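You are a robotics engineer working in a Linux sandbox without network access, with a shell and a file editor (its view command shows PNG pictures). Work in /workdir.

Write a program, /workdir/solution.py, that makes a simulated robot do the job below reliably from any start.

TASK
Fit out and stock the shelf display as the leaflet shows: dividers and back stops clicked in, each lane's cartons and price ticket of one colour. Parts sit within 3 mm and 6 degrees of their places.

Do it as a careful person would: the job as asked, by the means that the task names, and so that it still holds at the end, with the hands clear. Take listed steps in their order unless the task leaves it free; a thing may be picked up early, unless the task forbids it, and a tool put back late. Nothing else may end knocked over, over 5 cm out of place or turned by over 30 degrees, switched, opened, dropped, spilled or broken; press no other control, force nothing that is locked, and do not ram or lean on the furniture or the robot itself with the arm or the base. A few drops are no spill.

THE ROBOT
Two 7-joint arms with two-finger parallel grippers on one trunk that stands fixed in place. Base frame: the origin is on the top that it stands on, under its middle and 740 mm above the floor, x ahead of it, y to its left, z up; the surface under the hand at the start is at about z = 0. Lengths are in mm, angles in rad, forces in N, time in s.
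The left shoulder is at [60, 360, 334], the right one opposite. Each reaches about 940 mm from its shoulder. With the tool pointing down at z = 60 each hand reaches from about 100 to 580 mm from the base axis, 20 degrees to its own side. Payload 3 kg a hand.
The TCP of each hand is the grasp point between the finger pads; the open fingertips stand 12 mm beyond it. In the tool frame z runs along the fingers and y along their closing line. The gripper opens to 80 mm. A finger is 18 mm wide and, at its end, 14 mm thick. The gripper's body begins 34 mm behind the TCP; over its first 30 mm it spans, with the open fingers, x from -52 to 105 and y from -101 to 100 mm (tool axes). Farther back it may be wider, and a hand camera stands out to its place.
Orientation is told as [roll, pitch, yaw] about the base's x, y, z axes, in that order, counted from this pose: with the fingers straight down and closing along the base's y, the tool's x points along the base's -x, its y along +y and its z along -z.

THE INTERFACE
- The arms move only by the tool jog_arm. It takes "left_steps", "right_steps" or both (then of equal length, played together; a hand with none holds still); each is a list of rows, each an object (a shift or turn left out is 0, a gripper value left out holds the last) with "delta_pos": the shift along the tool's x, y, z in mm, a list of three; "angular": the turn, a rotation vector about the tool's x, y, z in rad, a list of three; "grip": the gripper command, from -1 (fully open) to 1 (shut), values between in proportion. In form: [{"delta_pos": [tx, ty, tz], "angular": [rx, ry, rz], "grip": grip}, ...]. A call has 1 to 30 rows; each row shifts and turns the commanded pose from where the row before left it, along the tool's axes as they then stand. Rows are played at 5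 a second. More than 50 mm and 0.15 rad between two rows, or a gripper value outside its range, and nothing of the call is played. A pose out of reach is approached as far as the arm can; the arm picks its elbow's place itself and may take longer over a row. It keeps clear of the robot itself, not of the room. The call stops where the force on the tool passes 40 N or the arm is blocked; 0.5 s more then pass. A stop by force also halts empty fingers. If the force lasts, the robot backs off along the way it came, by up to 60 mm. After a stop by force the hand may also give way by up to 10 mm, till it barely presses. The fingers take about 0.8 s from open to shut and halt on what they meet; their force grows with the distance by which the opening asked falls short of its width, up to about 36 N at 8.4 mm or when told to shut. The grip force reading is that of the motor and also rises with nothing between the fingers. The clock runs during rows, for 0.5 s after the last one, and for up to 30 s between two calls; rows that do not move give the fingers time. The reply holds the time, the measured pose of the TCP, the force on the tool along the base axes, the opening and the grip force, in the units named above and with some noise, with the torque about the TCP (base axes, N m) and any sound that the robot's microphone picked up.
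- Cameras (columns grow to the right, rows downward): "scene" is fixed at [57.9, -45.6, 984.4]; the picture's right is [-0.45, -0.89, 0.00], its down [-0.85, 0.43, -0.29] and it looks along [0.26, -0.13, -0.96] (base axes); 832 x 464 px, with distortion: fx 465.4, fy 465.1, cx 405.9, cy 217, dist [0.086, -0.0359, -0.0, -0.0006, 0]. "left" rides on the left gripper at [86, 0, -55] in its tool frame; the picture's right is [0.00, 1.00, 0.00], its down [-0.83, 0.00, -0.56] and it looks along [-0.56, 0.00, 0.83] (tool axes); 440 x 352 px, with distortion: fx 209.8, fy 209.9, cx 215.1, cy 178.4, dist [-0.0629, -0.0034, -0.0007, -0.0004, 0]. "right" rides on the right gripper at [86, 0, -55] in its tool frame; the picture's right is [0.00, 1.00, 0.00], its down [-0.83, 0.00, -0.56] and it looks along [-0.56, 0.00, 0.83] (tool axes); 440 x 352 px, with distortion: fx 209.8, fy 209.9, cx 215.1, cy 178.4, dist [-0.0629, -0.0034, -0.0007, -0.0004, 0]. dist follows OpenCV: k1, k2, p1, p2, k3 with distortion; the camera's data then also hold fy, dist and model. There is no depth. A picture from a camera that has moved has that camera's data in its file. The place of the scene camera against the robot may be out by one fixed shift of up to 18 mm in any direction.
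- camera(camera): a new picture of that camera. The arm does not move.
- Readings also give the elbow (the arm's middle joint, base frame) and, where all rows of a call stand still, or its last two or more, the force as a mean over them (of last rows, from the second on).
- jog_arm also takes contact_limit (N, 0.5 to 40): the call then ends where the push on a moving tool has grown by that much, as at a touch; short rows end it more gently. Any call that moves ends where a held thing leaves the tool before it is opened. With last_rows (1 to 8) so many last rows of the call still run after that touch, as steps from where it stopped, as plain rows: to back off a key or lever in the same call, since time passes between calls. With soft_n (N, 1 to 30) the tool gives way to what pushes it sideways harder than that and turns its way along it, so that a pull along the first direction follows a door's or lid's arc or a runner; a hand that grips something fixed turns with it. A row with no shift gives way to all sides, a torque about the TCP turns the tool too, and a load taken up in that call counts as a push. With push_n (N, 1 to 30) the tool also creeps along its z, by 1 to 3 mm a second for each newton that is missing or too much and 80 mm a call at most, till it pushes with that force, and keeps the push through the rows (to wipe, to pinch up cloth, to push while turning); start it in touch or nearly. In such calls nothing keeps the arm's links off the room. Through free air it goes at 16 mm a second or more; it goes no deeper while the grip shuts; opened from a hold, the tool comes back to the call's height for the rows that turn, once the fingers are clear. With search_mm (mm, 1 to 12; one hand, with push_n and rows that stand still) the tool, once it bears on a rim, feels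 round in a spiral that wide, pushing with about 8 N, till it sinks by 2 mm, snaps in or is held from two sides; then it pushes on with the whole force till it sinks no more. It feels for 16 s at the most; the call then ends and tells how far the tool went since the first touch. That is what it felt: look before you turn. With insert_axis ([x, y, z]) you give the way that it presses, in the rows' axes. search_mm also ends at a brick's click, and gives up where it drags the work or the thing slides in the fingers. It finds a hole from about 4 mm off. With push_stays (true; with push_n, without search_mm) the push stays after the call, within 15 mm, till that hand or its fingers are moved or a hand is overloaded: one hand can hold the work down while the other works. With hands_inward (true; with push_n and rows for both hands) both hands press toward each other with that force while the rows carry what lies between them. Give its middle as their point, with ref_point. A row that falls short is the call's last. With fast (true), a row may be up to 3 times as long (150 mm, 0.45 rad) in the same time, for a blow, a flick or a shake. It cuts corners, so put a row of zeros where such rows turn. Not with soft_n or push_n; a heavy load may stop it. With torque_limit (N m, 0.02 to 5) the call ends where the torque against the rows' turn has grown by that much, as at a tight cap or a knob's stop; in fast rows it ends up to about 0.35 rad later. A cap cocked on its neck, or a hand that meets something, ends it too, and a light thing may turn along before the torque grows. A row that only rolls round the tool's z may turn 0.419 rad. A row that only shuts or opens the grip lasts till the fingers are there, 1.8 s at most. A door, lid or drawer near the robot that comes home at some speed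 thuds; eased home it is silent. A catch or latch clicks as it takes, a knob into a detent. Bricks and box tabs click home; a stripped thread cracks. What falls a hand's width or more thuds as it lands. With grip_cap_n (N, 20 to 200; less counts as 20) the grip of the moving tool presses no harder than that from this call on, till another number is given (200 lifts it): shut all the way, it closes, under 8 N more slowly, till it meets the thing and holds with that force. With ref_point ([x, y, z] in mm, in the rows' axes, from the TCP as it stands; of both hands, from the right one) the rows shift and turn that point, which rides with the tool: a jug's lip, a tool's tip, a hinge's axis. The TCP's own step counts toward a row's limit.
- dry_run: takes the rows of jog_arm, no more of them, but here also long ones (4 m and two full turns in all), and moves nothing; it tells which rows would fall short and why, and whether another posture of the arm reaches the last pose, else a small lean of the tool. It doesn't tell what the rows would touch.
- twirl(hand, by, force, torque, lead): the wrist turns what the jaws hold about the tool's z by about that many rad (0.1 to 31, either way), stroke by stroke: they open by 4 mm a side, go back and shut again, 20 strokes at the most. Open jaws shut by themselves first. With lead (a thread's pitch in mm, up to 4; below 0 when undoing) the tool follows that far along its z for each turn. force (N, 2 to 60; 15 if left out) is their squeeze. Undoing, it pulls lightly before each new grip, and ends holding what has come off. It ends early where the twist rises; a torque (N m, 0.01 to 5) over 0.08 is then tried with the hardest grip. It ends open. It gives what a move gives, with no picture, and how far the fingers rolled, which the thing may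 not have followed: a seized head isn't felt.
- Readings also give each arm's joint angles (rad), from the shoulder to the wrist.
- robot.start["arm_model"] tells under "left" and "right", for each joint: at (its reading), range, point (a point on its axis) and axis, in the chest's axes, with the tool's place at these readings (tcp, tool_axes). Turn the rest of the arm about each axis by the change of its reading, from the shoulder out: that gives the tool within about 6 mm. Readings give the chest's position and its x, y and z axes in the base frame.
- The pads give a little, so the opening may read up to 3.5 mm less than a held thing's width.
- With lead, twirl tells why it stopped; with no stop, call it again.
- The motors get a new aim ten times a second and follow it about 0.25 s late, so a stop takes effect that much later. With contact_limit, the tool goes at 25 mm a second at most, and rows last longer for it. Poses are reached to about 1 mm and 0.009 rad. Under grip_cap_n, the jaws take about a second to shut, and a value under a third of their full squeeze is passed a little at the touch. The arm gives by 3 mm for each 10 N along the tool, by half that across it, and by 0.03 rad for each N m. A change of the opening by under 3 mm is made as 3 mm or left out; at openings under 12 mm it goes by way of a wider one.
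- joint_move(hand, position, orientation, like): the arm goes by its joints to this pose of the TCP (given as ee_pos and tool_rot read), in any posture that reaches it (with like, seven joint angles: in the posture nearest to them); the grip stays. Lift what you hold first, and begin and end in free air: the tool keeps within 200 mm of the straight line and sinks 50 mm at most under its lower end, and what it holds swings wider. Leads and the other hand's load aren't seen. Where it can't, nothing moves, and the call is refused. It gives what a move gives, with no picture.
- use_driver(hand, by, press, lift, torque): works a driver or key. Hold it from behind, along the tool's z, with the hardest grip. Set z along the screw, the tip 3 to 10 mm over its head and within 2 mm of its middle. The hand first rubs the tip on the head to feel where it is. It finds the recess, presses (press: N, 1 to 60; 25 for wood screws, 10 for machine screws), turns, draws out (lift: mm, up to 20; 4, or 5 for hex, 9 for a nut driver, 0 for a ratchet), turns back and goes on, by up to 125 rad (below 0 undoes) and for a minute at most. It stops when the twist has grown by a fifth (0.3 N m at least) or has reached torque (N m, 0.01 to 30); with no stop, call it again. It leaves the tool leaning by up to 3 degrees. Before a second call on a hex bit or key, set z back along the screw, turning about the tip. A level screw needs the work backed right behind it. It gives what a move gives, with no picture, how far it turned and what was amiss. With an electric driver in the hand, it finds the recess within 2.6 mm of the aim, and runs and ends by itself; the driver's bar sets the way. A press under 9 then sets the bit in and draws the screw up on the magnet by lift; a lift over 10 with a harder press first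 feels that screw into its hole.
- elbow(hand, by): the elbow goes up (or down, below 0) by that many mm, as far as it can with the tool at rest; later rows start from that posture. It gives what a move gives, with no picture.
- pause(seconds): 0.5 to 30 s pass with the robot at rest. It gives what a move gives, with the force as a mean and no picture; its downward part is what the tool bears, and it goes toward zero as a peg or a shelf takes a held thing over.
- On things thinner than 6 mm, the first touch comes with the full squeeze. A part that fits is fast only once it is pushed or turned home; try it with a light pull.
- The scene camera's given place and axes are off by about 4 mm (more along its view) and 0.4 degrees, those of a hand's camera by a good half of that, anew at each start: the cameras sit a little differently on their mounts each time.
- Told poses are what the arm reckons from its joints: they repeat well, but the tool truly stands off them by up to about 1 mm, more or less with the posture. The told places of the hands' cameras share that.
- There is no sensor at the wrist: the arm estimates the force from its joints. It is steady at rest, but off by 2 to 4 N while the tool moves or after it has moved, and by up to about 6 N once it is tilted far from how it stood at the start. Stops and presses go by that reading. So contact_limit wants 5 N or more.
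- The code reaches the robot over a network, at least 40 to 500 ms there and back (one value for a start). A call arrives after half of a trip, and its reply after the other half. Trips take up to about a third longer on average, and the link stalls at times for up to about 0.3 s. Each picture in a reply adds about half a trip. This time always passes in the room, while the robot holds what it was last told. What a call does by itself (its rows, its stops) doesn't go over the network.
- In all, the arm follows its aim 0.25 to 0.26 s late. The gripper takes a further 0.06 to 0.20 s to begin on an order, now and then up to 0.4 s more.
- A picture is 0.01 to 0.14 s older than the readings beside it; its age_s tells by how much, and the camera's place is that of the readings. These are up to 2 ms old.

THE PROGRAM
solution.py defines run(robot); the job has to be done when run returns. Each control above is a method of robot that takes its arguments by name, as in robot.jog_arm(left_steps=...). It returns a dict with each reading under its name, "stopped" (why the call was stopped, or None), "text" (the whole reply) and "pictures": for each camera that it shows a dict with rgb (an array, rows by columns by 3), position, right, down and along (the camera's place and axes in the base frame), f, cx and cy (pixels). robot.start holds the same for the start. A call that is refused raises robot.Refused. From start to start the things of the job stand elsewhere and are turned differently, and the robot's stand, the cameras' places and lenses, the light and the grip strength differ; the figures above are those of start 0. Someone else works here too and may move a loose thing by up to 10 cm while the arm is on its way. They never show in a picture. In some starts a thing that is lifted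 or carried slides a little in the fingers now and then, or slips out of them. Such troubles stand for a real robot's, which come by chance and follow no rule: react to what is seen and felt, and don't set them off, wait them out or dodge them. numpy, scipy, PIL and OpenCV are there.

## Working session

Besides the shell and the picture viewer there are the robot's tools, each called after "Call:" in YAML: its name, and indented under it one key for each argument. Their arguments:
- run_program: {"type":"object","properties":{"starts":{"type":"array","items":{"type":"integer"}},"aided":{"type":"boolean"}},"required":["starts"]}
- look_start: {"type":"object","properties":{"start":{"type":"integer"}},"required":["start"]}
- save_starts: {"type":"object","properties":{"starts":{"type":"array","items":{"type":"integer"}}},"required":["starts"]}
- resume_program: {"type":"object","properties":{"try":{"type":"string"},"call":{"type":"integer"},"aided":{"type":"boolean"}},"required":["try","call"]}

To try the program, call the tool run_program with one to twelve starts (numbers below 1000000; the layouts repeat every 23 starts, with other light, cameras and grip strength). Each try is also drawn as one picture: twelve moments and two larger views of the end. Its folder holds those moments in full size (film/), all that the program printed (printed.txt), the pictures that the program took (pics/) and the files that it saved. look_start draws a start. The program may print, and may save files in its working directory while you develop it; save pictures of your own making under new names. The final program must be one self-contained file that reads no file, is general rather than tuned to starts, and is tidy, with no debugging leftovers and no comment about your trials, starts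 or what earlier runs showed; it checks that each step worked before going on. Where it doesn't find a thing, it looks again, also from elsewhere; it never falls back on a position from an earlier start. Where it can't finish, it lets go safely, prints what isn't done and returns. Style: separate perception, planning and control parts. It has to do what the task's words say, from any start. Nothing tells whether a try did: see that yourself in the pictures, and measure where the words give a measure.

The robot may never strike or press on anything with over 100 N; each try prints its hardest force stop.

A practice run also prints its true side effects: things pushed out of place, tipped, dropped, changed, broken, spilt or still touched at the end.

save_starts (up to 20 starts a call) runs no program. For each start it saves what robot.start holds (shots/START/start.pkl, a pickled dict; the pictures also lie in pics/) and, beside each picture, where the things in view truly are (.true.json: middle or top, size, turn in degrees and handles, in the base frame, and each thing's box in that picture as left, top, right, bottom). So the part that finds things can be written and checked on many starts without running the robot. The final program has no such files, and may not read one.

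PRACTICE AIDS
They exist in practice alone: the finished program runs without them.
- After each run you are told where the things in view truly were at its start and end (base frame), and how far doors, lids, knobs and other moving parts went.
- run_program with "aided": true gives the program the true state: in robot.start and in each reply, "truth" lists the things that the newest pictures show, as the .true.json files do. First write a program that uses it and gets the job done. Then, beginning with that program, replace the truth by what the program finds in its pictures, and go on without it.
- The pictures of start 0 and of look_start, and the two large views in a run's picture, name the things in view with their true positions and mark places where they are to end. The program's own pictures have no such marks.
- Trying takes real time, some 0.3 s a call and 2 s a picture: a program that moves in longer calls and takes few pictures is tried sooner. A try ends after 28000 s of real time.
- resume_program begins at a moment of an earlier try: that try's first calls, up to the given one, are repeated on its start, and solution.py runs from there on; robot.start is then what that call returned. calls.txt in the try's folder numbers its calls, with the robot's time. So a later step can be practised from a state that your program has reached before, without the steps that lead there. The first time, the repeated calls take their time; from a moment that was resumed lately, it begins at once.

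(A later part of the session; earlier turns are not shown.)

```bash
cd /workdir; sed -n 62,64p runs/052_start112/calls.txt | cut -c1-400
python3 - <<'EOF'
exec(open('dev/sub.py').read())
sub('k_handler.py',
'''        slid = (self.rig.jog(hand, *[where @ grip for where in carry.slide[1:]], step=3, contact_limit=HARDEST_PUSH)
                and self.rig.jog(hand, self.rig.corrected(hand, carry.slide[-1] @ grip), step=2, contact_limit=HARDEST_PUSH))
        if slid:
            self.rig.jog(hand, rest=3, soft_n=3)
        else:
            self.place.out_of_reach.append((hand, self.rig.tool(hand)[:3, 3]))
''','''        if self.rig.jog(hand, *[where @ grip for where in carry.slide[1:]], step=3, contact_limit=HARDEST_PUSH):
            self.rig.jog(hand, self.rig.corrected(hand, carry.slide[-1] @ grip), step=2, contact_limit=HARDEST_PUSH)
            self.rig.jog(hand, rest=3, soft_n=3)
        else:
            carry.source.part.mishaps[hand, carry.take.grasp] += 1
''')
sub('e_workplace.py',
'''        self.out_of_reach = []  # hands, and the spots that they have failed to get to
''','''        self.out_of_reach = []  # hands, and the spots that they have failed to get to
        self.drag_mishaps = Counter()
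''')
sub('g_tasks.py',
'''    grips = [Station(place, Part(kind, kind.colours[0], start @ spot), start @ spot) for kind, spot in board.handles]
''','''    grips = [Station(place, Part(kind, kind.colours[0], start @ spot, mishaps=place.drag_mishaps), start @ spot)
             for kind, spot in board.handles]
''')
exec(open('dev/load.py').read())
import os
for d in sorted(glob.glob('runs/0[45]*_start*')):
    s=int(d.split('start')[-1].split('_')[0])
    if s%23==20 and os.path.exists(d+'/log.pkl'):
        L=pickle.load(open(d+'/log.pkl','rb'))
        print(d,type(L[0]), (L[0].keys() if isinstance(L[0],dict) else len(L[0])))
        for i,e in enumerate(L):
            a=e.get('args') or e.get('kw') or {} if isinstance(e,dict) else e[1]
            r=e.get('reply') or e.get('read') if isinstance(e,dict) else e[2]
            if a.get('contact_limit')==30.0:
                h='left' if 'left_steps' in a else 'right'
                print(i,h,r[h+'_joint angles'],r['stopped'])
EOF
grep -n "def without" -A12 src/e_workplace.py; grep -n "def after_move" -A12 src/e_workplace.py
```

```text
62 128.7 s joint_move
63 131.1 s joint_move
64 131.2 s camera
runs/042_start43 <class 'tuple'> 4
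118:    def without(self, parts):
119-        other = copy.copy(self)
120-        other.parts = [part for part in self.parts if part not in parts]
121-        return other
122-
123-    def after_move(self, board, where):
124-        other = copy.copy(self)
125-        other.parts, other.boards = [copy.copy(part) for part in self.parts], dict(self.boards)
126-        other.move(board, where)
127-        return other
128-
129-    def floor_at(self, point):
130-        """The height of what a thing would lie on there, or None beyond the kit's part of the bench."""
123:    def after_move(self, board, where):
124-        other = copy.copy(self)
125-        other.parts, other.boards = [copy.copy(part) for part in self.parts], dict(self.boards)
126-        other.move(board, where)
127-        return other
128-
129-    def floor_at(self, point):
130-        """The height of what a thing would lie on there, or None beyond the kit's part of the bench."""
131-        if not (BENCH_FRONT < point[0] < self.ahead and self.right < point[1] < 640):
132-            return None
133-        board = self.board_under(point)
134-        return board.height if board else 0.0
135-Traceback (most recent call last):
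  File "<stdin>", line 35, in <module>
AttributeError: 'str' object has no attribute 'get'
```

```bash
cd /workdir; python3 - <<'EOF'
exec(open('dev/load.py').read())
import os
first=True
for d in sorted(glob.glob('runs/0[45]*_start*')):
    s=int(d.split('start')[-1].split('_')[0])
    if os.path.exists(d+'/log.pkl'):
        L=pickle.load(open(d+'/log.pkl','rb'))
        if first: print([type(x) for x in L[5]]); first=False
        for i,e in enumerate(L):
            ds=[x for x in e if isinstance(x,dict)]
            if len(ds)<2: continue
            a,r=ds[:2]
            if a.get('contact_limit')==30.0:
                h='left' if 'left_steps' in a else 'right'
                if len(a[h+'_steps'])>5 or r.get('stopped'): print(d[5:],s%23,i,h,np.array(r[h+'_joint angles']),(r.get('stopped') or '')[:90])
EOF
```

```text
[<class 'int'>, <class 'str'>, <class 'dict'>, <class 'dict'>]
043_start51 5 29 left [ 0.13  0.77  0.81  2.24 -1.08  0.6  -2.98] 
043_start53 7 455 right [-0.1   0.3   0.1   2.82  2.15 -0.04  0.94] 
043_start54 8 28 left [ 0.96  0.79  0.1   1.75 -0.12  0.6   1.19] 
043_start55 9 31 left [ 0.89  1.07  0.3   1.25 -0.34  0.87  1.34] 
043_start56 10 30 left [ 0.66  1.2   0.83  1.38 -0.96  0.99  1.8 ] 
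043_start66 20 57 left [ 0.83  1.25  0.73  1.14 -0.83  1.04 -1.67] 
044_start57 11 248 right [-0.28  0.34 -0.24  2.75 -2.32 -0.1   0.23] 
044_start60 14 23 right [ 0.77  0.39  0.32  2.62 -0.65  0.2  -1.61] 
044_start61 15 53 left [ 1.02  1.2   0.18  0.97 -0.2   0.99  1.19] 
044_start62 16 25 left [ 0.93  0.56  0.22  2.23 -0.33  0.38 -1.67] 
044_start63 17 30 left [ 0.61  1.14  0.64  1.3  -0.73  0.94 -3.44] 
049_start72 3 24 left [ 0.8   0.52  0.34  2.37 -0.55  0.32 -1.85] 
049_start74 5 28 left [ 0.14  0.77  0.8   2.23 -1.07  0.6  -2.99] 
049_start76 7 375 right [-0.14  0.31  0.17  2.81  2.19 -0.06  0.94] 
049_start77 8 28 left [ 0.78  0.82  0.29  1.74 -0.36  0.64  1.33] 
049_start78 9 30 left [ 0.87  1.08  0.33  1.25 -0.38  0.88  1.36] 
049_start79 10 30 left [ 0.69  1.16  0.77  1.38 -0.89  0.96 -1.38] 
049_start80 11 244 right [-0.34  0.34 -0.18  2.74 -2.38 -0.09  0.29] 
050_start83 14 21 right [ 0.77  0.39  0.32  2.62 -0.65  0.19 -1.61] 
050_start84 15 54 left [ 1.02  1.22  0.18  0.94 -0.19  1.    1.19] 
050_start85 16 25 left [ 0.92  0.56  0.24  2.23 -0.33  0.39 -1.68] 
050_start85 16 75 left [ 0.79  0.62  0.28  2.11 -0.38  0.45  1.35] 
050_start86 17 30 left [ 0.6   1.14  0.64  1.3  -0.73  0.93 -3.44] 
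050_start88 19 446 right [-0.21  0.34  0.24  2.76  2.19 -0.1   0.94] 
050_start89 20 56 right [ 1.34  1.37 -1.23  2.66  1.78  1.24  0.36] 
051_start100 8 30 left [ 0.96  0.8   0.1   1.75 -0.12  0.61  1.19] 
051_start101 9 31 left [ 0.89  1.07  0.3   1.26 -0.35  0.87  1.34] 
051_start95 3 27 left [ 0.79  0.52  0.34  2.37 -0.56  0.32 -1.86] 
051_start97 5 28 left [ 0.14  0.77  0.8   2.24 -1.08  0.6  -2.99] 
051_start99 7 398 right [ 0.09  0.29 -0.01  2.85  2.34  0.    0.85] stopped in row 4 (right hand): the force on the tool passed its limit at 40 N (the reading
051_start99 7 399 right [ 0.03  0.3   0.02  2.84  2.28 -0.01  0.87] stopped in row 6 (right hand): the force on the tool passed its limit at 40 N (the reading
```

```bash
cd /workdir; grep -n "CLIP_HEIGHT =\|CLIP_HEIGHT," src/d_models.py | head -3; cat > dev/simt.py <<'EOF'
exec(open('dev/load.py').read())
def bottom(a):
    q=a.joints[0]
    for t in spaced(a.tools,30): q,_=follow(a.hand,q,t)
    return q
ck=TRAY.handles[0][0]; G0=list(GRASPS[ck]); init=Station.__init__
for n in map(int,sys.argv[1:]):
  for mode in (0,1):
    GRASPS[ck]=G0+(pinches(ck,Y,10,[(0,0,3.4)],both_ways(15))+pinches(ck,X,26,[(0,0,3.4)],both_ways(15),0.3) if mode else [])
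    def ini(self,*a,**k):
        init(self,*a,**k); self.bearing|=bool(mode) and self.part.kind is ck
    Station.__init__=ini
    W=layout(n); t=time.time(); out=[]
    for step in STEPS[:-2]:
        for _ in range(3):
            c=early_drag(W)
            if not c: break
            if c.slide:
                q=bottom(c.take); grip=inverse(c.slide[0])@c.take.tools[-1]; qs=[]
                for w in c.slide: q,_=follow(c.take.hand,q,w@grip); qs.append(q[5])
                out.append('%s drag-%s[%s w%d lean%.0f gc%.1f at%s c%.1f+%.1f q6 %.2f..%.2f q3 %.2f d%.0f]'%(step[0].kind.name,c.source.board.name,c.take.hand[0],c.take.grasp.width,np.degrees(np.arccos(-c.take.tools[-1][2,2]+-1e-9)),c.take.grasp.cost,c.source.on_board[:2,3],c.take.cost,c.leave.cost,qs[0],qs[-1],q[2],apart(c.slide[0],c.slide[-1])[0]))
                W.move(c.source.board,c.slide[-1])
            else: W.note(c.source.part,c.target.where,c.target.seat)
        for seat in step:
            W.note(W.candidates(seat)[0],W.base@seat.pose,seat)
    print(n,mode,len(GRASPS[ck]),round(time.time()-t),' '.join(out),flush=True)
EOF
export OMP_NUM_THREADS=1 OPENBLAS_NUM_THREADS=1
(timeout 100 python3 dev/simt.py 7 > /tmp/t1.txt 2>&1 &  timeout 100 python3 dev/simt.py 11 19 > /tmp/t2.txt 2>&1; wait); cat /tmp/t1.txt /tmp/t2.txt
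```

```text
9:CLIP_HEIGHT = 8.0
7 0 4 5 
7 1 12 5 
11 0 4 4 fence drag-tray[r w10 lean0 gc0.2 at[0. 0.] c5.2+6.4 q6 -0.03..-0.08 q3 -0.19 d27]
11 1 12 3 fence drag-tray[l w10 lean15 gc0.6 at[-75.   0.] c1.2+1.6 q6 0.43..0.52 q3 0.51 d34]
19 0 4 8 
19 1 12 8 
```

```bash
cd /workdir; python3 - <<'EOF'
s=open('dev/simt.py').read()
s=s.replace("for step in STEPS[:-2]:\n        for _ in range(3):\n            c=early_drag(W)\n","for step in STEPS[:-1]:\n        for _ in range(8):\n            seats=W.open_seats(step)\n            c=early_drag(W) or step is STEPS[-2] and seats and (next_carry(W,seats) or freeing_drag(W,seats))\n")
s=s.replace("else: W.note(c.source.part,c.target.where,c.target.seat)","else: W.note(c.source.part,c.target.where,c.target.seat); out.append('%s%s%.1f'%(c.source.part.kind.name[:3],'' if c.target.seat else '~',c.cost))")
s=s.replace("        for seat in step:\n","        if step is STEPS[-2]: out.append('open %d'%len(W.open_seats(step)))\n        for seat in W.open_seats(step):\n")
open('dev/simt.py','w').write(s)
EOF
export OMP_NUM_THREADS=1 OPENBLAS_NUM_THREADS=1
(timeout 150 python3 dev/simt.py 7 11 > /tmp/t1.txt 2>&1 &  timeout 150 python3 dev/simt.py 19 > /tmp/t2.txt 2>&1; wait); cat /tmp/t1.txt /tmp/t2.txt
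```

```text
7 0 4 41 tic7.3 tic~19.1 tic3.1 tic9.1 open 0
7 1 12 37 tic7.3 tic~19.1 tic3.1 tic9.1 open 0
11 0 4 21 fence drag-tray[r w10 lean0 gc0.2 at[0. 0.] c5.2+6.4 q6 -0.03..-0.08 q3 -0.19 d27] tic5.8 tic6.2 tic9.1 open 0
11 1 12 16 fence drag-tray[l w10 lean15 gc0.6 at[-75.   0.] c1.2+1.6 q6 0.43..0.52 q3 0.51 d34] tic5.8 tic6.1 tic9.1 open 0
19 0 4 42 tic5.8 tic~17.6 tic5.7 tic9.1 open 0
19 1 12 46 tic5.8 tic~17.6 tic5.7 tic9.1 open 0
```

```bash
cd /workdir; cat > dev/simt.py <<'EOF'
exec(open('dev/load.py').read())
def bottom(a):
    q=a.joints[0]
    for t in spaced(a.tools,30): q,_=follow(a.hand,q,t)
    return q
ck=TRAY.handles[0][0]; G0=[g for g in GRASPS[ck] if g.tool[2,2]<-0.999]; init=Station.__init__
for n in map(int,sys.argv[1:]):
 for seed in (1,2,3):
  for mode in (0,1):
    GRASPS[ck]=G0+(pinches(ck,Y,10,[(0,0,3.4)],both_ways(15))+pinches(ck,X,26,[(0,0,3.4)],both_ways(15),0.3) if mode else [])
    def ini(self,*a,**k):
        init(self,*a,**k); self.bearing|=bool(mode) and self.part.kind is ck
    Station.__init__=ini
    W=layout(n); t=time.time(); out=[]; rng=np.random.default_rng(seed*100+n)
    def nz(T,s,a): return moved(T,np.array([*rng.normal(0,s,2),0,0,0,rng.normal(0,a)]))
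    for b in list(W.boards): W.move(b,nz(W.boards[b],.7,.004))
    W.right+=rng.normal(0,3); W.ahead+=rng.normal(0,3)
    for k,step in enumerate(STEPS[:4]):
        for _ in range(3 if k>1 else 0):
            c=early_drag(W)
            if not c: break
            if c.slide:
                q=bottom(c.take); grip=inverse(c.slide[0])@c.take.tools[-1]; qs=[]
                for w in c.slide: q,_=follow(c.take.hand,q,w@grip); qs.append(q[5])
                out.append('%s drag-%s[%s w%d lean%.0f gc%.1f at%s c%.1f+%.1f q6 %.2f..%.2f q3 %.2f d%.0f]'%(step[0].kind.name,c.source.board.name,c.take.hand[0],c.take.grasp.width,np.degrees(np.arccos(-c.take.tools[-1][2,2]+-1e-9)),c.take.grasp.cost,c.source.on_board[:2,3],c.take.cost,c.leave.cost,qs[0],qs[-1],q[2],apart(c.slide[0],c.slide[-1])[0]))
                W.move(c.source.board,c.slide[-1])
            else: W.note(c.source.part,c.target.where,c.target.seat); out.append(c.source.part.name)
        for seat in step:
            W.note(W.candidates(seat)[0],W.base@seat.pose,seat)
    print(n,seed,mode,round(time.time()-t),'cramp %.0f'%crampedness(W,TRAY,W.boards[TRAY]),' '.join(out),flush=True)
EOF
export OMP_NUM_THREADS=1 OPENBLAS_NUM_THREADS=1
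(timeout 60 python3 dev/simt.py 7 > /tmp/t1.txt 2>&1 &  timeout 60 python3 dev/simt.py 19 > /tmp/t2.txt 2>&1; wait); cat /tmp/t1.txt /tmp/t2.txt; grep -n -i "drag\|slide" runs/051_start99/printed.txt | head; cat dev/sb.sh
```

```text
7 1 0 2 cramp 46 
7 1 1 2 cramp 46 
7 2 0 2 cramp 46 
7 2 1 3 cramp 46 
7 3 0 4 cramp 20 fence drag-tray[r w10 lean0 gc0.2 at[75.  0.] c5.4+4.5 q6 -0.06..-0.16 q3 0.38 d32]
7 3 1 8 cramp 0 green carton carton drag-tray[l w26 lean0 gc0.7 at[-75.   0.] c2.1+1.5 q6 1.20..1.24 q3 1.16 d35]
19 1 0 3 cramp 31 
19 1 1 3 cramp 31 
19 2 0 4 cramp 30 
19 2 1 3 cramp 30 
19 3 0 3 cramp 29 
19 3 1 4 cramp 29 
#!/bin/bash
# sb.sh RUN START [maxlines]
grep -E "SETBACK|CHANGED|FIND|DROP|SEARCH|HANDOVER|Not done" /workdir/runs/$(printf %03d $1)_start$2/trace.txt | sed -E 's/^ *([0-9]+) +[0-9.]+ +/\1 /; s/SETBACK (the )?/! /; s/CHANGED/=/; s/PRINT //; s/([0-9])\.[0-9]?([] ])/\1\2/g; s/ +/ /g; s/\[ /[/g; s/ \]/]/g; s/ -> .*HANDOVER.*/ HO/; s/ on the base.//' | sed "s, | true, T,; s, dyaw,,; s, tilt,,; s,; the commanded.*,," | grep -v "Not done" | awk '/slipped/ && d {d=0; next} {d=/DROP/; print}' | awk '{k=$0; sub(/^[0-9]+ /,"",k); if (k==p) n++; else {if(n) printf " x%d",n+1; n=0; printf "\n%s",$0}; p=k} END{print ""}' | head -${3:-40}
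```

```bash
cd /workdir; cp /tmp/src052/e_workplace.py /tmp/src052/g_tasks.py /tmp/src052/k_handler.py src/; python3 - <<'EOF'
exec(open('dev/sub.py').read())
sub('k_handler.py',
'''        self.rig.jog(hand, *[where @ grip for where in carry.slide[1:]], step=3, contact_limit=HARDEST_PUSH)
        self.rig.jog(hand, self.rig.corrected(hand, carry.slide[-1] @ grip), step=2, contact_limit=HARDEST_PUSH)
''','''        slid = self.rig.jog(hand, *[where @ grip for where in carry.slide[1:]], step=3, contact_limit=HARDEST_PUSH)
        if slid:
            self.rig.jog(hand, self.rig.corrected(hand, carry.slide[-1] @ grip), step=2, contact_limit=HARDEST_PUSH)
''',
'''        self._locate_board(board, self.arms.look(hand), 8.0)
''','''        where = self._locate_board(board, self.arms.look(hand), 8.0)
        if not slid:
            raise Setback(f"the {board.name} did not slide all the way", where[:3, 3])
''')
EOF
diff -r /tmp/src052 src; cat src/*.py > solution.py; python3 -c "import solution"; rm -rf /tmp/src056; cp -r src /tmp/src056
export OMP_NUM_THREADS=1 OPENBLAS_NUM_THREADS=1
(timeout 240 python3 dev/simq.py 2 0 1 2 4 5 6 8 10 > /tmp/q1.txt 2>&1 &  timeout 240 python3 dev/simq.py 2 12 13 15 17 18 21 22 16 > /tmp/q2.txt 2>&1; wait); cat /tmp/q1.txt /tmp/q2.txt
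```

```text
diff -r /tmp/src052/f_motion.py src/f_motion.py
9a10
> STRAIGHT_WRIST_COST = 5.0  # with its wrist straight, the arm jerks when it bears hard on something
114,115c115,118
<     def rated_postures(self, tools, near_work=False, margin=8.0, start=None):
<         """Postures at the last tool pose, and their costs, in which the arm has followed all the poses; best first."""
---
>     def rated_postures(self, tools, near_work=False, margin=8.0, start=None, bearing=False):
>         """Postures at the last tool pose, and their costs, in which the arm has followed all the poses; best first.
> 
>         With `bearing`, the tool is to bear hard on something at the first pose."""
127a131,132
>             if bearing and not k:
>                 cost += STRAIGHT_WRIST_COST * np.exp(-(joints[:, 5] / 0.18) ** 2)
diff -r /tmp/src052/g_grasps.py src/g_grasps.py
203a204
>         self.bearing = bool(seat) and part.kind.clicks or any(part.kind is kind for kind, _ in BASE.handles)
229a231,233
>     def _rated(self, hand, tools, start=None):
>         return self.spaces[hand].rated_postures(tools, near_work=True, start=start, bearing=self.bearing)
> 
231c235
<         return self.spaces[hand].rated_postures([self.where @ grasp.tool], near_work=True)
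---
>         return self._rated(hand, [self.where @ grasp.tool])
268c272
<                 joints, costs = self.spaces[hand].rated_postures(spaced(tools, 50), near_work=True, start=start[:30:2])
---
>                 joints, costs = self._rated(hand, spaced(tools, 50), start[:30:2])
diff -r /tmp/src052/k_handler.py src/k_handler.py
49,50c49,51
<         self.rig.jog(hand, *[where @ grip for where in carry.slide[1:]], step=3, contact_limit=HARDEST_PUSH)
<         self.rig.jog(hand, self.rig.corrected(hand, carry.slide[-1] @ grip), step=2, contact_limit=HARDEST_PUSH)
---
>         slid = self.rig.jog(hand, *[where @ grip for where in carry.slide[1:]], step=3, contact_limit=HARDEST_PUSH)
>         if slid:
>             self.rig.jog(hand, self.rig.corrected(hand, carry.slide[-1] @ grip), step=2, contact_limit=HARDEST_PUSH)
56c57,59
<         self._locate_board(board, self.arms.look(hand), 8.0)
---
>         where = self._locate_board(board, self.arms.look(hand), 8.0)
>         if not slid:
>             raise Setback(f"the {board.name} did not slide all the way", where[:3, 3])
0 19 div(l 1.8 q6 0.64) div(l 2.2 q6 0.53) div(l 1.9 q6 0.53) div(l 4.6 q6 0.48) bac(l 1.5 q6 0.73) bac(l 1.7 q6 0.52) bac(l 9.2 q6 0.58)
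1 17 div(r 1.5 q6 0.30) div(r 2.0 q6 0.27) div(l 2.0 q6 0.61) div(l 1.4 q6 0.58) bac(l 1.7 q6 0.64) bac(r 5.0 q6 0.72) bac(l 12.0 q6 0.59)
2 6 div(r 2.2 q6 0.33) div(r 2.8 q6 0.21) div(r 1.6 q6 0.43) div(l 3.2 q6 0.64) bac(l 1.6 q6 0.41) bac(l 2.8 q6 0.36) bac(r 8.6 q6 0.22)
4 6 div(r 5.6 q6 2.04) div(l 1.4 q6 0.98) div(l 0.8 q6 0.95) div(l 0.9 q6 1.02) bac(r 2.6 q6 0.72) bac(r 2.5 q6 0.90) bac(r 1.8 q6 0.47)
5 36 drag-base[l front slots c1.0+2.1 q6 0.58..0.58 q3 0.76 d27] div(l 3.5 q6 0.72) div(r 3.5 q6 0.64) div(r 3.7 q6 0.39) div(r 3.2 q6 0.24) bac(l 3.5 q6 0.61) bac(l 3.0 q6 0.75) bac(l 9.9 q6 0.44)
6 5 div(r 2.2 q6 0.29) div(r 2.9 q6 0.22) div(r 1.8 q6 0.42) div(l 2.8 q6 0.69) bac(l 1.6 q6 0.41) bac(l 0.9 q6 0.61) bac(l 3.2 q6 0.46)
8 15 drag-base[l stop's seat c0.6+0.6 q6 0.62..0.64 q3 0.10 d62] div(l 2.3 q6 0.48) div(l 1.7 q6 0.61) div(r 2.0 q6 0.47) div(l 1.5 q6 0.92) bac(r 4.1 q6 0.28) bac(r 5.6 q6 0.29) bac(l 9.2 q6 1.55)
10 15 drag-base[l stop's seat c0.8+0.8 q6 0.71..0.69 q3 0.47 d18] div(l 2.5 q6 0.59) div(l 1.0 q6 0.63) div(l 0.7 q6 0.66) div(l 0.8 q6 0.72) bac(r 3.4 q6 0.41) bac(r 3.4 q6 0.57) bac(r 8.4 q6 0.83)
12 2 div(r 3.0 q6 0.22) div(r 1.9 q6 0.33) div(r 1.2 q6 0.32) div(r 1.2 q6 0.40) bac(l 2.3 q6 0.67) bac(l 2.4 q6 0.49) bac(r 7.7 q6 0.37)
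13 44 div(r 2.7 q6 0.47) div(r 2.3 q6 0.42) div(r 3.2 q6 0.38) div(l 7.9 q6 0.23) bac(l 1.2 q6 0.55) bac(l 2.7 q6 1.09) bac(l 9.5 q6 0.49)
15 10 car~(r 0.9 q6 0.54) drag-base[l stop's seat c0.9+1.0 q6 0.88..1.00 q3 0.19 d69] div(l 1.6 q6 0.71) div(l 1.3 q6 0.87) div(l 3.1 q6 1.05) div(r 5.0 q6 0.47) bac(r 2.8 q6 0.25) bac(r 2.1 q6 0.34) bac(r 2.8 q6 0.57)
17 4 drag-base[l stop's seat c1.4+1.4 q6 0.96..0.94 q3 0.65 d74] div(l 1.8 q6 0.74) div(l 0.9 q6 0.78) div(l 0.7 q6 0.84) div(l 1.0 q6 0.97) bac(r 2.3 q6 0.73) bac(r 2.7 q6 0.91) bac(r 1.6 q6 0.48)
18 6 div(l 2.6 q6 0.38) div(r 2.0 q6 0.39) div(r 2.8 q6 0.23) div(r 1.6 q6 0.36) bac(l 1.3 q6 0.48) bac(l 2.4 q6 0.60) bac(l 2.3 q6 0.32)
21 19 div(r 2.6 q6 0.33) div(r 2.3 q6 0.29) div(l 2.0 q6 0.59) div~(r 11.0 q6 0.83) div(l 2.1 q6 0.72) bac(l 1.0 q6 0.47) bac(l 1.5 q6 0.40) bac(l 5.1 q6 0.62)
22 3 div(r 2.5 q6 0.42) div(r 2.0 q6 0.30) div(r 2.1 q6 0.28) div(r 3.7 q6 0.38) bac(l 2.3 q6 0.29) bac(l 0.9 q6 0.44) bac~(l 8.8 q6 0.48) bac(l 0.7 q6 0.42)
16 13 drag-base[l header's slot c0.4+1.1 q6 0.43..0.47 q3 0.36 d50] div(r 2.4 q6 0.29) div(r 2.1 q6 0.26) div(r 3.8 q6 0.44) div(r 6.5 q6 -0.03) bac(l 1.3 q6 0.41) bac(l 2.8 q6 0.39) bac(r 9.4 q6 0.21)
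```

```bash
cd /workdir; sed -i 's/^STRAIGHT_WRIST_COST = 5.0/STRAIGHT_WRIST_COST = 12.0/; s|np.exp(-(joints\[:, 5\] / 0.18) \*\* 2)|np.exp(-(joints[:, 5] / 0.145) ** 2)|' src/f_motion.py; grep -n STRAIGHT_WRIST src/f_motion.py
export OMP_NUM_THREADS=1 OPENBLAS_NUM_THREADS=1
( (for s in 1 2 3; do timeout 100 python3 dev/simq.py $s 16; done; timeout 100 python3 dev/simq.py 3 2 6 12 18 22 5 8) > /tmp/q1.txt 2>&1 &  timeout 140 python3 dev/simq.py 7 20 14 3 11 19 21 > /tmp/q2.txt 2>&1; wait); cat /tmp/q1.txt /tmp/q2.txt
```

```text
10:STRAIGHT_WRIST_COST = 12.0  # with its wrist straight, the arm jerks when it bears hard on something
132:                cost += STRAIGHT_WRIST_COST * np.exp(-(joints[:, 5] / 0.145) ** 2)
16 10 drag-base[l header's slot c0.9+0.3 q6 0.30..0.37 q3 0.13 d47] div(r 2.1 q6 0.35) div(r 2.7 q6 0.26) div(r 1.4 q6 0.51) div(r 6.4 q6 0.01) bac(l 1.3 q6 0.40) bac(l 2.8 q6 0.37) bac(r 8.7 q6 0.23)
16 12 drag-base[l header's slot c0.4+1.1 q6 0.40..0.44 q3 0.28 d50] div(r 2.1 q6 0.34) div(r 2.5 q6 0.27) div(r 3.8 q6 0.44) div(r 6.4 q6 0.01) bac(l 1.3 q6 0.39) bac(l 2.7 q6 0.35) bac(r 9.0 q6 0.22)
16 9 drag-base[l header's slot c0.4+0.4 q6 0.40..0.51 q3 0.31 d66] div(r 2.5 q6 0.29) div(r 1.7 q6 0.50) div(r 1.6 q6 0.46) div(r 6.7 q6 0.03) bac(l 1.3 q6 0.44) bac(l 2.6 q6 0.39) bac(r 7.6 q6 0.40)
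2 5 div(r 1.8 q6 0.32) div(r 2.9 q6 0.22) div(r 1.6 q6 0.43) div(l 1.5 q6 0.81) bac(l 1.6 q6 0.41) bac(l 2.8 q6 0.33) bac(r 8.3 q6 0.21)
6 5 div(r 1.9 q6 0.32) div(r 2.9 q6 0.22) div(r 1.8 q6 0.42) div(l 2.9 q6 0.69) bac(l 1.5 q6 0.41) bac(l 0.9 q6 0.61) bac(l 3.1 q6 0.47)
12 2 div(r 3.2 q6 0.22) div(r 2.2 q6 0.26) div(r 1.1 q6 0.38) div(r 1.2 q6 0.41) bac(l 2.3 q6 0.67) bac(l 2.4 q6 1.01) bac(r 7.7 q6 0.33)
18 5 div(l 2.6 q6 0.37) div(r 2.9 q6 0.36) div(l 2.9 q6 0.45) div(r 1.5 q6 0.27) bac(l 1.3 q6 0.48) bac(l 2.1 q6 0.59) bac(l 2.2 q6 0.77)
22 2 div(r 2.3 q6 0.37) div(r 1.7 q6 0.34) div(r 2.1 q6 0.28) div(r 4.2 q6 -0.33) bac(l 2.3 q6 0.28) bac(l 1.0 q6 0.45) bac~(l 8.7 q6 0.51) bac(l 0.6 q6 0.37)
5 31 drag-base[l front slots c1.0+1.4 q6 0.60..0.60 q3 0.78 d27] div(l 3.5 q6 0.73) div(r 3.5 q6 0.64) div(r 3.5 q6 0.35) div(r 4.2 q6 0.22) bac(l 3.7 q6 0.61) bac(l 3.1 q6 0.76) bac(l 10.1 q6 0.46)
8 16 drag-base[l stop's seat c0.6+0.7 q6 0.61..0.61 q3 0.10 d61] div(l 2.1 q6 0.54) div(l 2.7 q6 0.47) div(r 2.0 q6 0.47) div(l 1.4 q6 0.89) bac(r 4.2 q6 -0.28) bac(r 4.1 q6 0.79) bac(l 9.0 q6 1.48)
20 14 car~(r 1.8 q6 0.42) drag-base[r stop's seat c3.1+3.3 q6 0.87..0.93 q3 -1.17 d67] div(r 3.3 q6 0.40) div(r 3.3 q6 0.31) div(l 3.6 q6 0.93) div(r 11.1 q6 -0.34) bac(r 2.1 q6 0.54) bac(r 4.3 q6 0.71) bac(r 4.4 q6 0.46)
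14 8 drag-base[r header's slot c1.1+1.5 q6 0.82..0.78 q3 1.10 d41] div(r 3.5 q6 0.36) div(r 2.6 q6 0.51) div(r 2.7 q6 0.57) div(r 2.2 q6 0.56) bac(l 1.4 q6 0.31) bac(l 0.8 q6 0.36) bac(l 1.5 q6 0.37)
3 4 drag-base[l front slots c0.7+0.9 q6 0.35..0.36 q3 0.43 d20] div(r 2.7 q6 0.27) div(r 2.6 q6 0.44) div(r 2.1 q6 0.41) div(r 1.8 q6 0.50) bac(l 1.6 q6 0.31) bac(l 1.4 q6 0.43) bac(l 2.2 q6 0.36)
11 11 div(r 1.9 q6 0.32) div(r 2.1 q6 0.45) div(l 2.3 q6 0.48) div~(r 11.0 q6 0.34) div(l 2.4 q6 0.64) bac(l 2.0 q6 0.27) bac(l 0.9 q6 0.61) bac(r 4.4 q6 0.45)
19 22 div(r 2.7 q6 0.79) div(l 2.2 q6 0.61) div(r 2.4 q6 0.43) div(r 2.6 q6 0.39) bac(l 2.4 q6 0.26) bac(l 3.8 q6 0.41) bac~(l 11.8 q6 0.33) bac(l 5.8 q6 0.49)
21 19 div(r 2.3 q6 0.35) div(r 2.2 q6 0.28) div(l 2.2 q6 0.59) div~(r 11.1 q6 0.83) div(l 2.2 q6 0.72) bac(l 1.0 q6 0.47) bac(l 1.5 q6 0.35) bac(l 5.2 q6 0.63)
```

```bash
cd /workdir; grep -n "^def follow" -A22 src/b_robot.py; python3 - <<'EOF'
s=open('dev/simq.py').read()
s=s.replace("                W.note(c.source.part","""                if abs(bottom(c.leave)[5])<.1:
                    a=c.leave; print('take',c.take.cost,'leave',a.cost,'grasp',g.cost,a.tools[-1][:3,2],[t[:3,3] for t in a.tools]); print(c.target.postures(a.hand,g)[0][:6],c.target.postures(a.hand,g)[1][:6]); print(a.joints[:3],a.costs[:3]); q=a.joints[0]
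                    for tt in spaced(a.tools,20): q,_=follow(a.hand,q,tt); print(q)
                W.note(c.source.part""")
open('/tmp/simq2.py','w').write(s)
EOF
OMP_NUM_THREADS=1 python3 /tmp/simq2.py 1 16
```

```text
132:def follow(hand, joints, tool, rounds=6):
133-    """The postures that reach a nearby tool pose with the least change, and whether they do."""
134-    joints = np.array(joints, float)
135-    for _ in range(rounds + 1):
136-        frames = link_frames(hand, joints)
137-        place, axes = frames[HAND_LINK]
138-        error = np.concatenate([(tool[:3, 3] - place) / 300.0, axial(tool[:3, :3] @ np.swapaxes(axes, -1, -2))], -1)
139-        if np.abs(error).max() < 1e-3:
140-            break
141-        jac = jacobian(hand, frames)
142-        square = jac @ np.swapaxes(jac, -1, -2) + 1e-4 * np.eye(6)
143-        joints += np.clip((np.swapaxes(jac, -1, -2) @ np.linalg.solve(square, error[..., None]))[..., 0], -0.4, 0.4)
144-    return joints, np.abs(error).max(-1) < 3e-3
take 1.545988249631877 leave 4.527163745884905 grasp 0.354391980391742 [-0.01  0.26 -0.97] [array([171.82,  -9.54, 231.67]), array([153.58, -66.7 ,  84.59]), array([153.58, -66.7 ,  49.59])]
[[-0.29  0.57  1.04  2.82 -2.06  0.3   1.07]
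 [-0.38  0.65  1.09  2.83 -2.03  0.38  0.99]
 [-0.46  0.74  1.13  2.85 -2.01  0.47  0.91]
 [-0.2   0.51  0.98  2.8  -2.09  0.24  1.15]
 [ 2.56  0.35 -0.99  2.82  2.05  0.33 -2.01]
 [-0.54  0.86  1.17  2.87 -2.    0.59  0.83]] [1.87 1.96 2.28 2.36 2.47 2.66]
[[ 1.9  -0.38 -0.44  2.72  2.3  -0.23 -2.56]
 [ 1.95 -0.4  -0.45  2.76  2.14 -0.24 -2.37]
 [ 2.22 -0.5  -0.66  2.85  1.74 -0.36 -1.98]] [4.53 4.62 6.44]
[ 1.9  -0.38 -0.44  2.72  2.3  -0.23 -2.56]
[ 1.95 -0.34 -0.49  2.73  2.31 -0.21 -2.57]
[ 2.01 -0.3  -0.55  2.74  2.32 -0.2  -2.57]
[ 2.09 -0.26 -0.64  2.74  2.32 -0.18 -2.57]
[ 2.21 -0.21 -0.77  2.75  2.31 -0.17 -2.55]
[ 2.4  -0.18 -0.96  2.76  2.28 -0.15 -2.51]
[ 2.66 -0.14 -1.19  2.78  2.18 -0.12 -2.39]
[ 2.96 -0.08 -1.46  2.82  2.   -0.06 -2.15]
[ 3.64 -0.13 -2.16  2.79  2.08 -0.07 -2.25]
[ 4.07 -0.18 -2.66  2.71  2.4  -0.03 -2.64]
[ 4.26 -0.23 -2.88  2.67  2.52  0.01 -2.78]
16 7 drag-base[l header's slot c0.9+0.3 q6 0.30..0.37 q3 0.13 d47] div(r 2.1 q6 0.35) div(r 2.7 q6 0.26) div(r 1.4 q6 0.51) div(r 6.4 q6 0.01) bac(l 1.3 q6 0.40) bac(l 2.8 q6 0.37) bac(r 8.7 q6 0.23)
```

```bash
cd /workdir; python3 - <<'EOF'
exec(open('dev/sub.py').read())
sub('f_motion.py',
'''                joints, reached = follow(self.hand, joints, tool)
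''','''                before = joints
                joints, reached = follow(self.hand, before, tool)
                cost = np.maximum(cost, bearing * SWING_COST * (joints - before)[:, 0] ** 2)
''',
'''SELF_PAIRS = ''','''SWING_COST = 12.0  # where the shoulder swings far on a short way, the posture at its end cannot be foreseen
SELF_PAIRS = ''')
EOF
export OMP_NUM_THREADS=1 OPENBLAS_NUM_THREADS=1
( (for s in 1 2 3; do timeout 100 python3 dev/simq.py $s 16; done; timeout 100 python3 dev/simq.py 3 4 15 17 9 2 22) > /tmp/q1.txt 2>&1 &  timeout 140 python3 dev/simq.py 1 20 14 3 5 10 8 > /tmp/q2.txt 2>&1; wait); cat /tmp/q1.txt /tmp/q2.txt
```

```text
16 8 drag-base[l header's slot c0.9+0.3 q6 0.30..0.37 q3 0.13 d47] div(r 2.1 q6 0.35) div(r 2.7 q6 0.26) div(r 1.4 q6 0.51) div(r 6.4 q6 0.01) bac(l 1.3 q6 0.40) bac(l 2.8 q6 0.37) bac(r 8.7 q6 0.23)
16 13 drag-base[l header's slot c0.4+1.1 q6 0.40..0.44 q3 0.28 d50] div(r 2.1 q6 0.34) div(r 2.5 q6 0.27) div(r 3.8 q6 0.44) div(r 6.4 q6 0.01) bac(l 1.3 q6 0.39) bac(l 2.7 q6 0.35) bac(r 9.0 q6 0.22)
16 12 drag-base[l header's slot c0.4+0.4 q6 0.40..0.51 q3 0.31 d66] div(r 2.5 q6 0.29) div(r 1.7 q6 0.50) div(r 1.6 q6 0.46) div(r 6.7 q6 0.03) bac(l 1.3 q6 0.44) bac(l 2.6 q6 0.39) bac(r 7.6 q6 0.40)
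4 4 div(r 5.9 q6 1.96) div(l 1.4 q6 0.98) div(l 0.8 q6 0.96) div(l 0.9 q6 1.02) bac(r 2.6 q6 0.72) bac(r 2.4 q6 0.90) bac(r 1.8 q6 0.47)
15 6 car~(r 0.9 q6 0.55) drag-base[l stop's seat c0.9+1.0 q6 0.88..1.00 q3 0.20 d69] div(l 1.7 q6 0.72) div(l 1.4 q6 0.87) div(l 2.9 q6 1.05) div(r 4.7 q6 0.47) bac(r 2.6 q6 0.36) bac(r 2.1 q6 0.61) bac(r 2.2 q6 0.36)
17 3 drag-base[l stop's seat c1.4+1.4 q6 0.95..0.93 q3 0.62 d74] div(l 1.8 q6 0.74) div(l 0.9 q6 0.78) div(l 0.7 q6 0.83) div(l 1.0 q6 0.97) bac(r 2.3 q6 0.73) bac(r 2.6 q6 0.91) bac(r 1.6 q6 0.48)
9 6 drag-base[l stop's seat c0.8+0.7 q6 0.90..0.94 q3 0.34 d69] div(l 1.8 q6 0.58) div(l 1.4 q6 0.81) div(l 1.4 q6 1.05) div(r 2.1 q6 0.47) bac(r 3.6 q6 0.36) bac(r 4.1 q6 0.64) bac(l 6.6 q6 0.95)
2 7 div(r 1.8 q6 0.32) div(r 2.9 q6 0.22) div(r 1.6 q6 0.43) div(l 1.5 q6 0.81) bac(l 1.6 q6 0.41) bac(l 2.8 q6 0.33) bac(r 8.3 q6 0.21)
22 4 div(r 2.3 q6 0.37) div(r 1.7 q6 0.34) div(r 2.1 q6 0.28) div(r 4.2 q6 -0.33) bac(l 2.3 q6 0.28) bac(l 1.0 q6 0.45) bac~(l 8.7 q6 0.51) bac(l 0.6 q6 0.37)
20 19 car~(r 1.8 q6 0.42) drag-base[r stop's seat c3.1+1.8 q6 0.83..0.89 q3 -1.16 d67] div(r 3.4 q6 0.40) div(r 3.3 q6 0.30) div(l 3.5 q6 0.92) div(r 13.8 q6 -0.35) bac(r 2.1 q6 0.54) bac(r 4.1 q6 0.71) bac(r 2.9 q6 0.46)
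14 9 drag-base[r header's slot c1.2+1.1 q6 0.32..0.29 q3 0.55 d41] div(r 3.4 q6 0.41) div(r 2.6 q6 0.50) div(r 2.2 q6 0.55) div(r 2.5 q6 0.56) bac(l 1.4 q6 0.32) bac(l 0.8 q6 0.36) bac(l 1.5 q6 0.37)
3 4 drag-base[r stop's seat c1.6+1.2 q6 0.32..0.33 q3 2.58 d20] div(r 2.5 q6 0.30) div(r 2.2 q6 0.25) div(r 2.0 q6 0.25) div(r 1.5 q6 0.52) bac(l 1.8 q6 0.33) bac(l 1.5 q6 0.40) bac(l 2.3 q6 0.34)
5 28 drag-base[l front slots c1.0+1.5 q6 0.58..0.58 q3 0.76 d27] div(l 3.5 q6 0.72) div(r 3.5 q6 0.64) div(r 3.6 q6 0.35) div(r 3.3 q6 0.24) bac(l 3.6 q6 0.61) bac(l 2.8 q6 0.75) bac(l 10.2 q6 0.45)
10 14 drag-base[l front slots c1.5+1.2 q6 0.97..0.97 q3 0.78 d11] div(l 2.4 q6 0.60) div(l 1.4 q6 0.67) div(l 0.7 q6 0.68) div(l 0.8 q6 0.74) bac(r 2.9 q6 0.73) bac(r 4.1 q6 0.57) bac(r 8.4 q6 0.82)
8 20 drag-base[l stop's seat c0.6+0.6 q6 0.61..0.64 q3 0.09 d55] div(l 2.1 q6 0.65) div(r 1.9 q6 0.48) div(l 1.6 q6 0.74) div(l 1.5 q6 0.92) bac(r 2.8 q6 0.44) bac(r 5.6 q6 0.27) bac(l 9.2 q6 1.54)
```

```bash
cd /workdir; python3 - <<'EOF'
exec(open('dev/sub.py').read())
sub('f_motion.py',
'''                cost = np.maximum(cost, bearing * SWING_COST * (joints - before)[:, 0] ** 2)
''','''                cost += bearing * UPRIGHT_ARM_COST * (joints[:, 1] * before[:, 1] < 0)
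''',
'''SWING_COST = 12.0  # where the shoulder swings far on a short way, the posture at its end cannot be foreseen
''','''UPRIGHT_ARM_COST = 6.0  # once the upper arm has passed the vertical, the wrist's bend cannot be foreseen
''')
EOF
export OMP_NUM_THREADS=1 OPENBLAS_NUM_THREADS=1
( (for s in 1 2 3; do timeout 100 python3 dev/simq.py $s 16; done; timeout 100 python3 dev/simq.py 3 4 15 17 9 2 22) > /tmp/q1.txt 2>&1 &  timeout 140 python3 dev/simq.py 1 20 14 3 5 10 8 > /tmp/q2.txt 2>&1; wait); cat /tmp/q1.txt /tmp/q2.txt
```

```text
16 17 drag-base[l header's slot c0.9+0.3 q6 0.30..0.37 q3 0.13 d47] div(r 2.2 q6 0.31) div(r 2.8 q6 0.35) div(r 4.2 q6 0.22) div(r 11.1 q6 0.07) bac(l 1.3 q6 0.40) bac(l 3.0 q6 0.35) bac(l 9.0 q6 0.72)
16 16 drag-base[l header's slot c0.4+1.1 q6 0.40..0.44 q3 0.28 d50] div(r 2.3 q6 0.30) div(r 2.9 q6 0.33) div(r 4.0 q6 0.44) div(r 10.1 q6 0.06) bac(l 1.3 q6 0.39) bac(l 3.0 q6 0.34) bac(r 8.9 q6 0.69)
16 35 drag-base[l header's slot c0.4+0.4 q6 0.40..0.51 q3 0.31 d66] div(r 3.5 q6 0.49) div(r 4.0 q6 0.30) div(l 3.7 q6 1.06) div~(r 10.2 q6 0.48) div(l 3.0 q6 0.71) bac(l 1.3 q6 0.44) bac(l 3.4 q6 0.39) bac(l 8.5 q6 0.40)
4 14 div(r 5.9 q6 1.96) div(l 1.4 q6 0.98) div(l 0.8 q6 0.96) div(l 0.9 q6 1.02) bac(r 8.5 q6 0.72) bac(r 2.3 q6 0.83) bac(r 3.9 q6 1.27)
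15 21 car~(r 0.9 q6 0.55) drag-base[l stop's seat c0.9+1.0 q6 0.88..1.00 q3 0.20 d69] div(l 1.7 q6 0.72) div(l 1.4 q6 0.87) div(l 2.9 q6 1.05) div(r 10.7 q6 0.47) bac(r 4.9 q6 0.38) bac(r 2.9 q6 0.68) bac(r 5.4 q6 0.44)
17 9 drag-base[l stop's seat c1.4+1.4 q6 0.95..0.93 q3 0.62 d74] div(l 1.8 q6 0.74) div(l 0.9 q6 0.78) div(l 0.7 q6 0.83) div(l 1.0 q6 0.97) bac(r 5.2 q6 1.48) bac(r 3.1 q6 0.67) bac(r 3.9 q6 0.93)
9 8 drag-base[l stop's seat c0.8+0.7 q6 0.90..0.94 q3 0.34 d69] div(l 1.8 q6 0.58) div(l 1.4 q6 0.81) div(l 1.4 q6 1.05) div(r 4.3 q6 1.24) bac(r 3.6 q6 0.28) bac(r 5.5 q6 1.03) bac(l 6.6 q6 0.95)
2 11 div(r 2.7 q6 0.44) div(r 2.1 q6 0.60) div(l 2.3 q6 0.71) div(l 1.5 q6 0.81) bac(l 1.6 q6 0.41) bac(l 2.8 q6 0.33) bac(r 8.4 q6 0.74)
22 5 div(r 2.3 q6 0.37) div(r 1.9 q6 0.34) div(r 2.3 q6 0.54) div(r 4.4 q6 0.39) bac(l 2.5 q6 0.56) bac(l 1.0 q6 0.45) bac~(l 9.5 q6 0.51) bac(l 1.4 q6 1.05)
20 23 car~(r 1.8 q6 0.42) drag-base[r stop's seat c3.1+1.8 q6 0.83..0.89 q3 -1.16 d67] div(r 3.7 q6 0.59) div(r 4.2 q6 0.64) div(l 3.5 q6 0.92) div(r 15.8 q6 1.37) bac(r 3.4 q6 0.82) bac(r 5.4 q6 1.26) bac(r 4.5 q6 1.08)
14 15 drag-base[r header's slot c1.8+1.1 q6 0.46..0.42 q3 0.78 d41] div(l 4.8 q6 0.74) div(r 2.9 q6 0.75) div(r 2.4 q6 0.55) div(r 3.3 q6 0.56) bac(l 1.6 q6 0.30) bac(l 1.6 q6 0.36) bac(l 1.7 q6 0.35)
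3 5 drag-base[r stop's seat c1.2+2.0 q6 0.32..0.33 q3 0.58 d20] div(r 2.4 q6 0.44) div(r 2.7 q6 0.35) div(r 2.0 q6 0.31) div(r 1.6 q6 0.52) bac(l 2.6 q6 0.54) bac(l 1.0 q6 0.40) bac(l 2.5 q6 0.34)
5 35 drag-base[l front slots c1.0+1.5 q6 0.58..0.58 q3 0.76 d27] div(l 3.5 q6 0.72) div(l 3.8 q6 0.51) div(l 3.5 q6 0.58) div(r 5.0 q6 -0.39) bac(l 3.6 q6 0.61) bac(l 2.8 q6 0.75) bac(l 10.2 q6 0.45)
10 24 drag-base[l front slots c1.5+1.2 q6 0.97..0.97 q3 0.78 d11] div(l 2.4 q6 0.60) div(l 1.4 q6 0.67) div(l 0.7 q6 0.68) div(l 0.8 q6 0.74) bac(r 6.0 q6 0.55) bac(r 4.7 q6 0.84) bac(r 9.3 q6 1.11)
8 24 drag-base[l stop's seat c0.6+0.6 q6 0.61..0.64 q3 0.09 d55] div(l 2.9 q6 0.65) div(l 1.2 q6 0.60) div(l 0.8 q6 0.74) div(l 3.7 q6 0.92) bac(r 5.4 q6 -0.29) bac(l 8.8 q6 1.29) bac~(r 8.2 q6 0.97) bac(l 1.3 q6 0.83)
```

```bash
cd /workdir; python3 - <<'EOF'
exec(open('dev/sub.py').read())
sub('f_motion.py',
'''                before = joints
                joints, reached = follow(self.hand, before, tool)
                cost += bearing * UPRIGHT_ARM_COST * (joints[:, 1] * before[:, 1] < 0)
''','''                joints, reached = follow(self.hand, joints, tool)
''',
'''UPRIGHT_ARM_COST = 6.0  # once the upper arm has passed the vertical, the wrist's bend cannot be foreseen
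''','',
'''# with its wrist straight, the arm jerks when it bears hard on something''','''# two of the wrist's axes then coincide, which is no posture to bear hard in''')
EOF
diff /tmp/src052/f_motion.py src/f_motion.py; cat src/*.py > solution.py; python3 -c "import solution"; rm -rf /tmp/src056; cp -r src /tmp/src056; pgrep -af python
```

```text
9a10
> STRAIGHT_WRIST_COST = 12.0  # two of the wrist's axes then coincide, which is no posture to bear hard in
114,115c115,118
<     def rated_postures(self, tools, near_work=False, margin=8.0, start=None):
<         """Postures at the last tool pose, and their costs, in which the arm has followed all the poses; best first."""
---
>     def rated_postures(self, tools, near_work=False, margin=8.0, start=None, bearing=False):
>         """Postures at the last tool pose, and their costs, in which the arm has followed all the poses; best first.
> 
>         With `bearing`, the tool is to bear hard on something at the first pose."""
127a131,132
>             if bearing and not k:
>                 cost += STRAIGHT_WRIST_COST * np.exp(-(joints[:, 5] / 0.145) ** 2)
```

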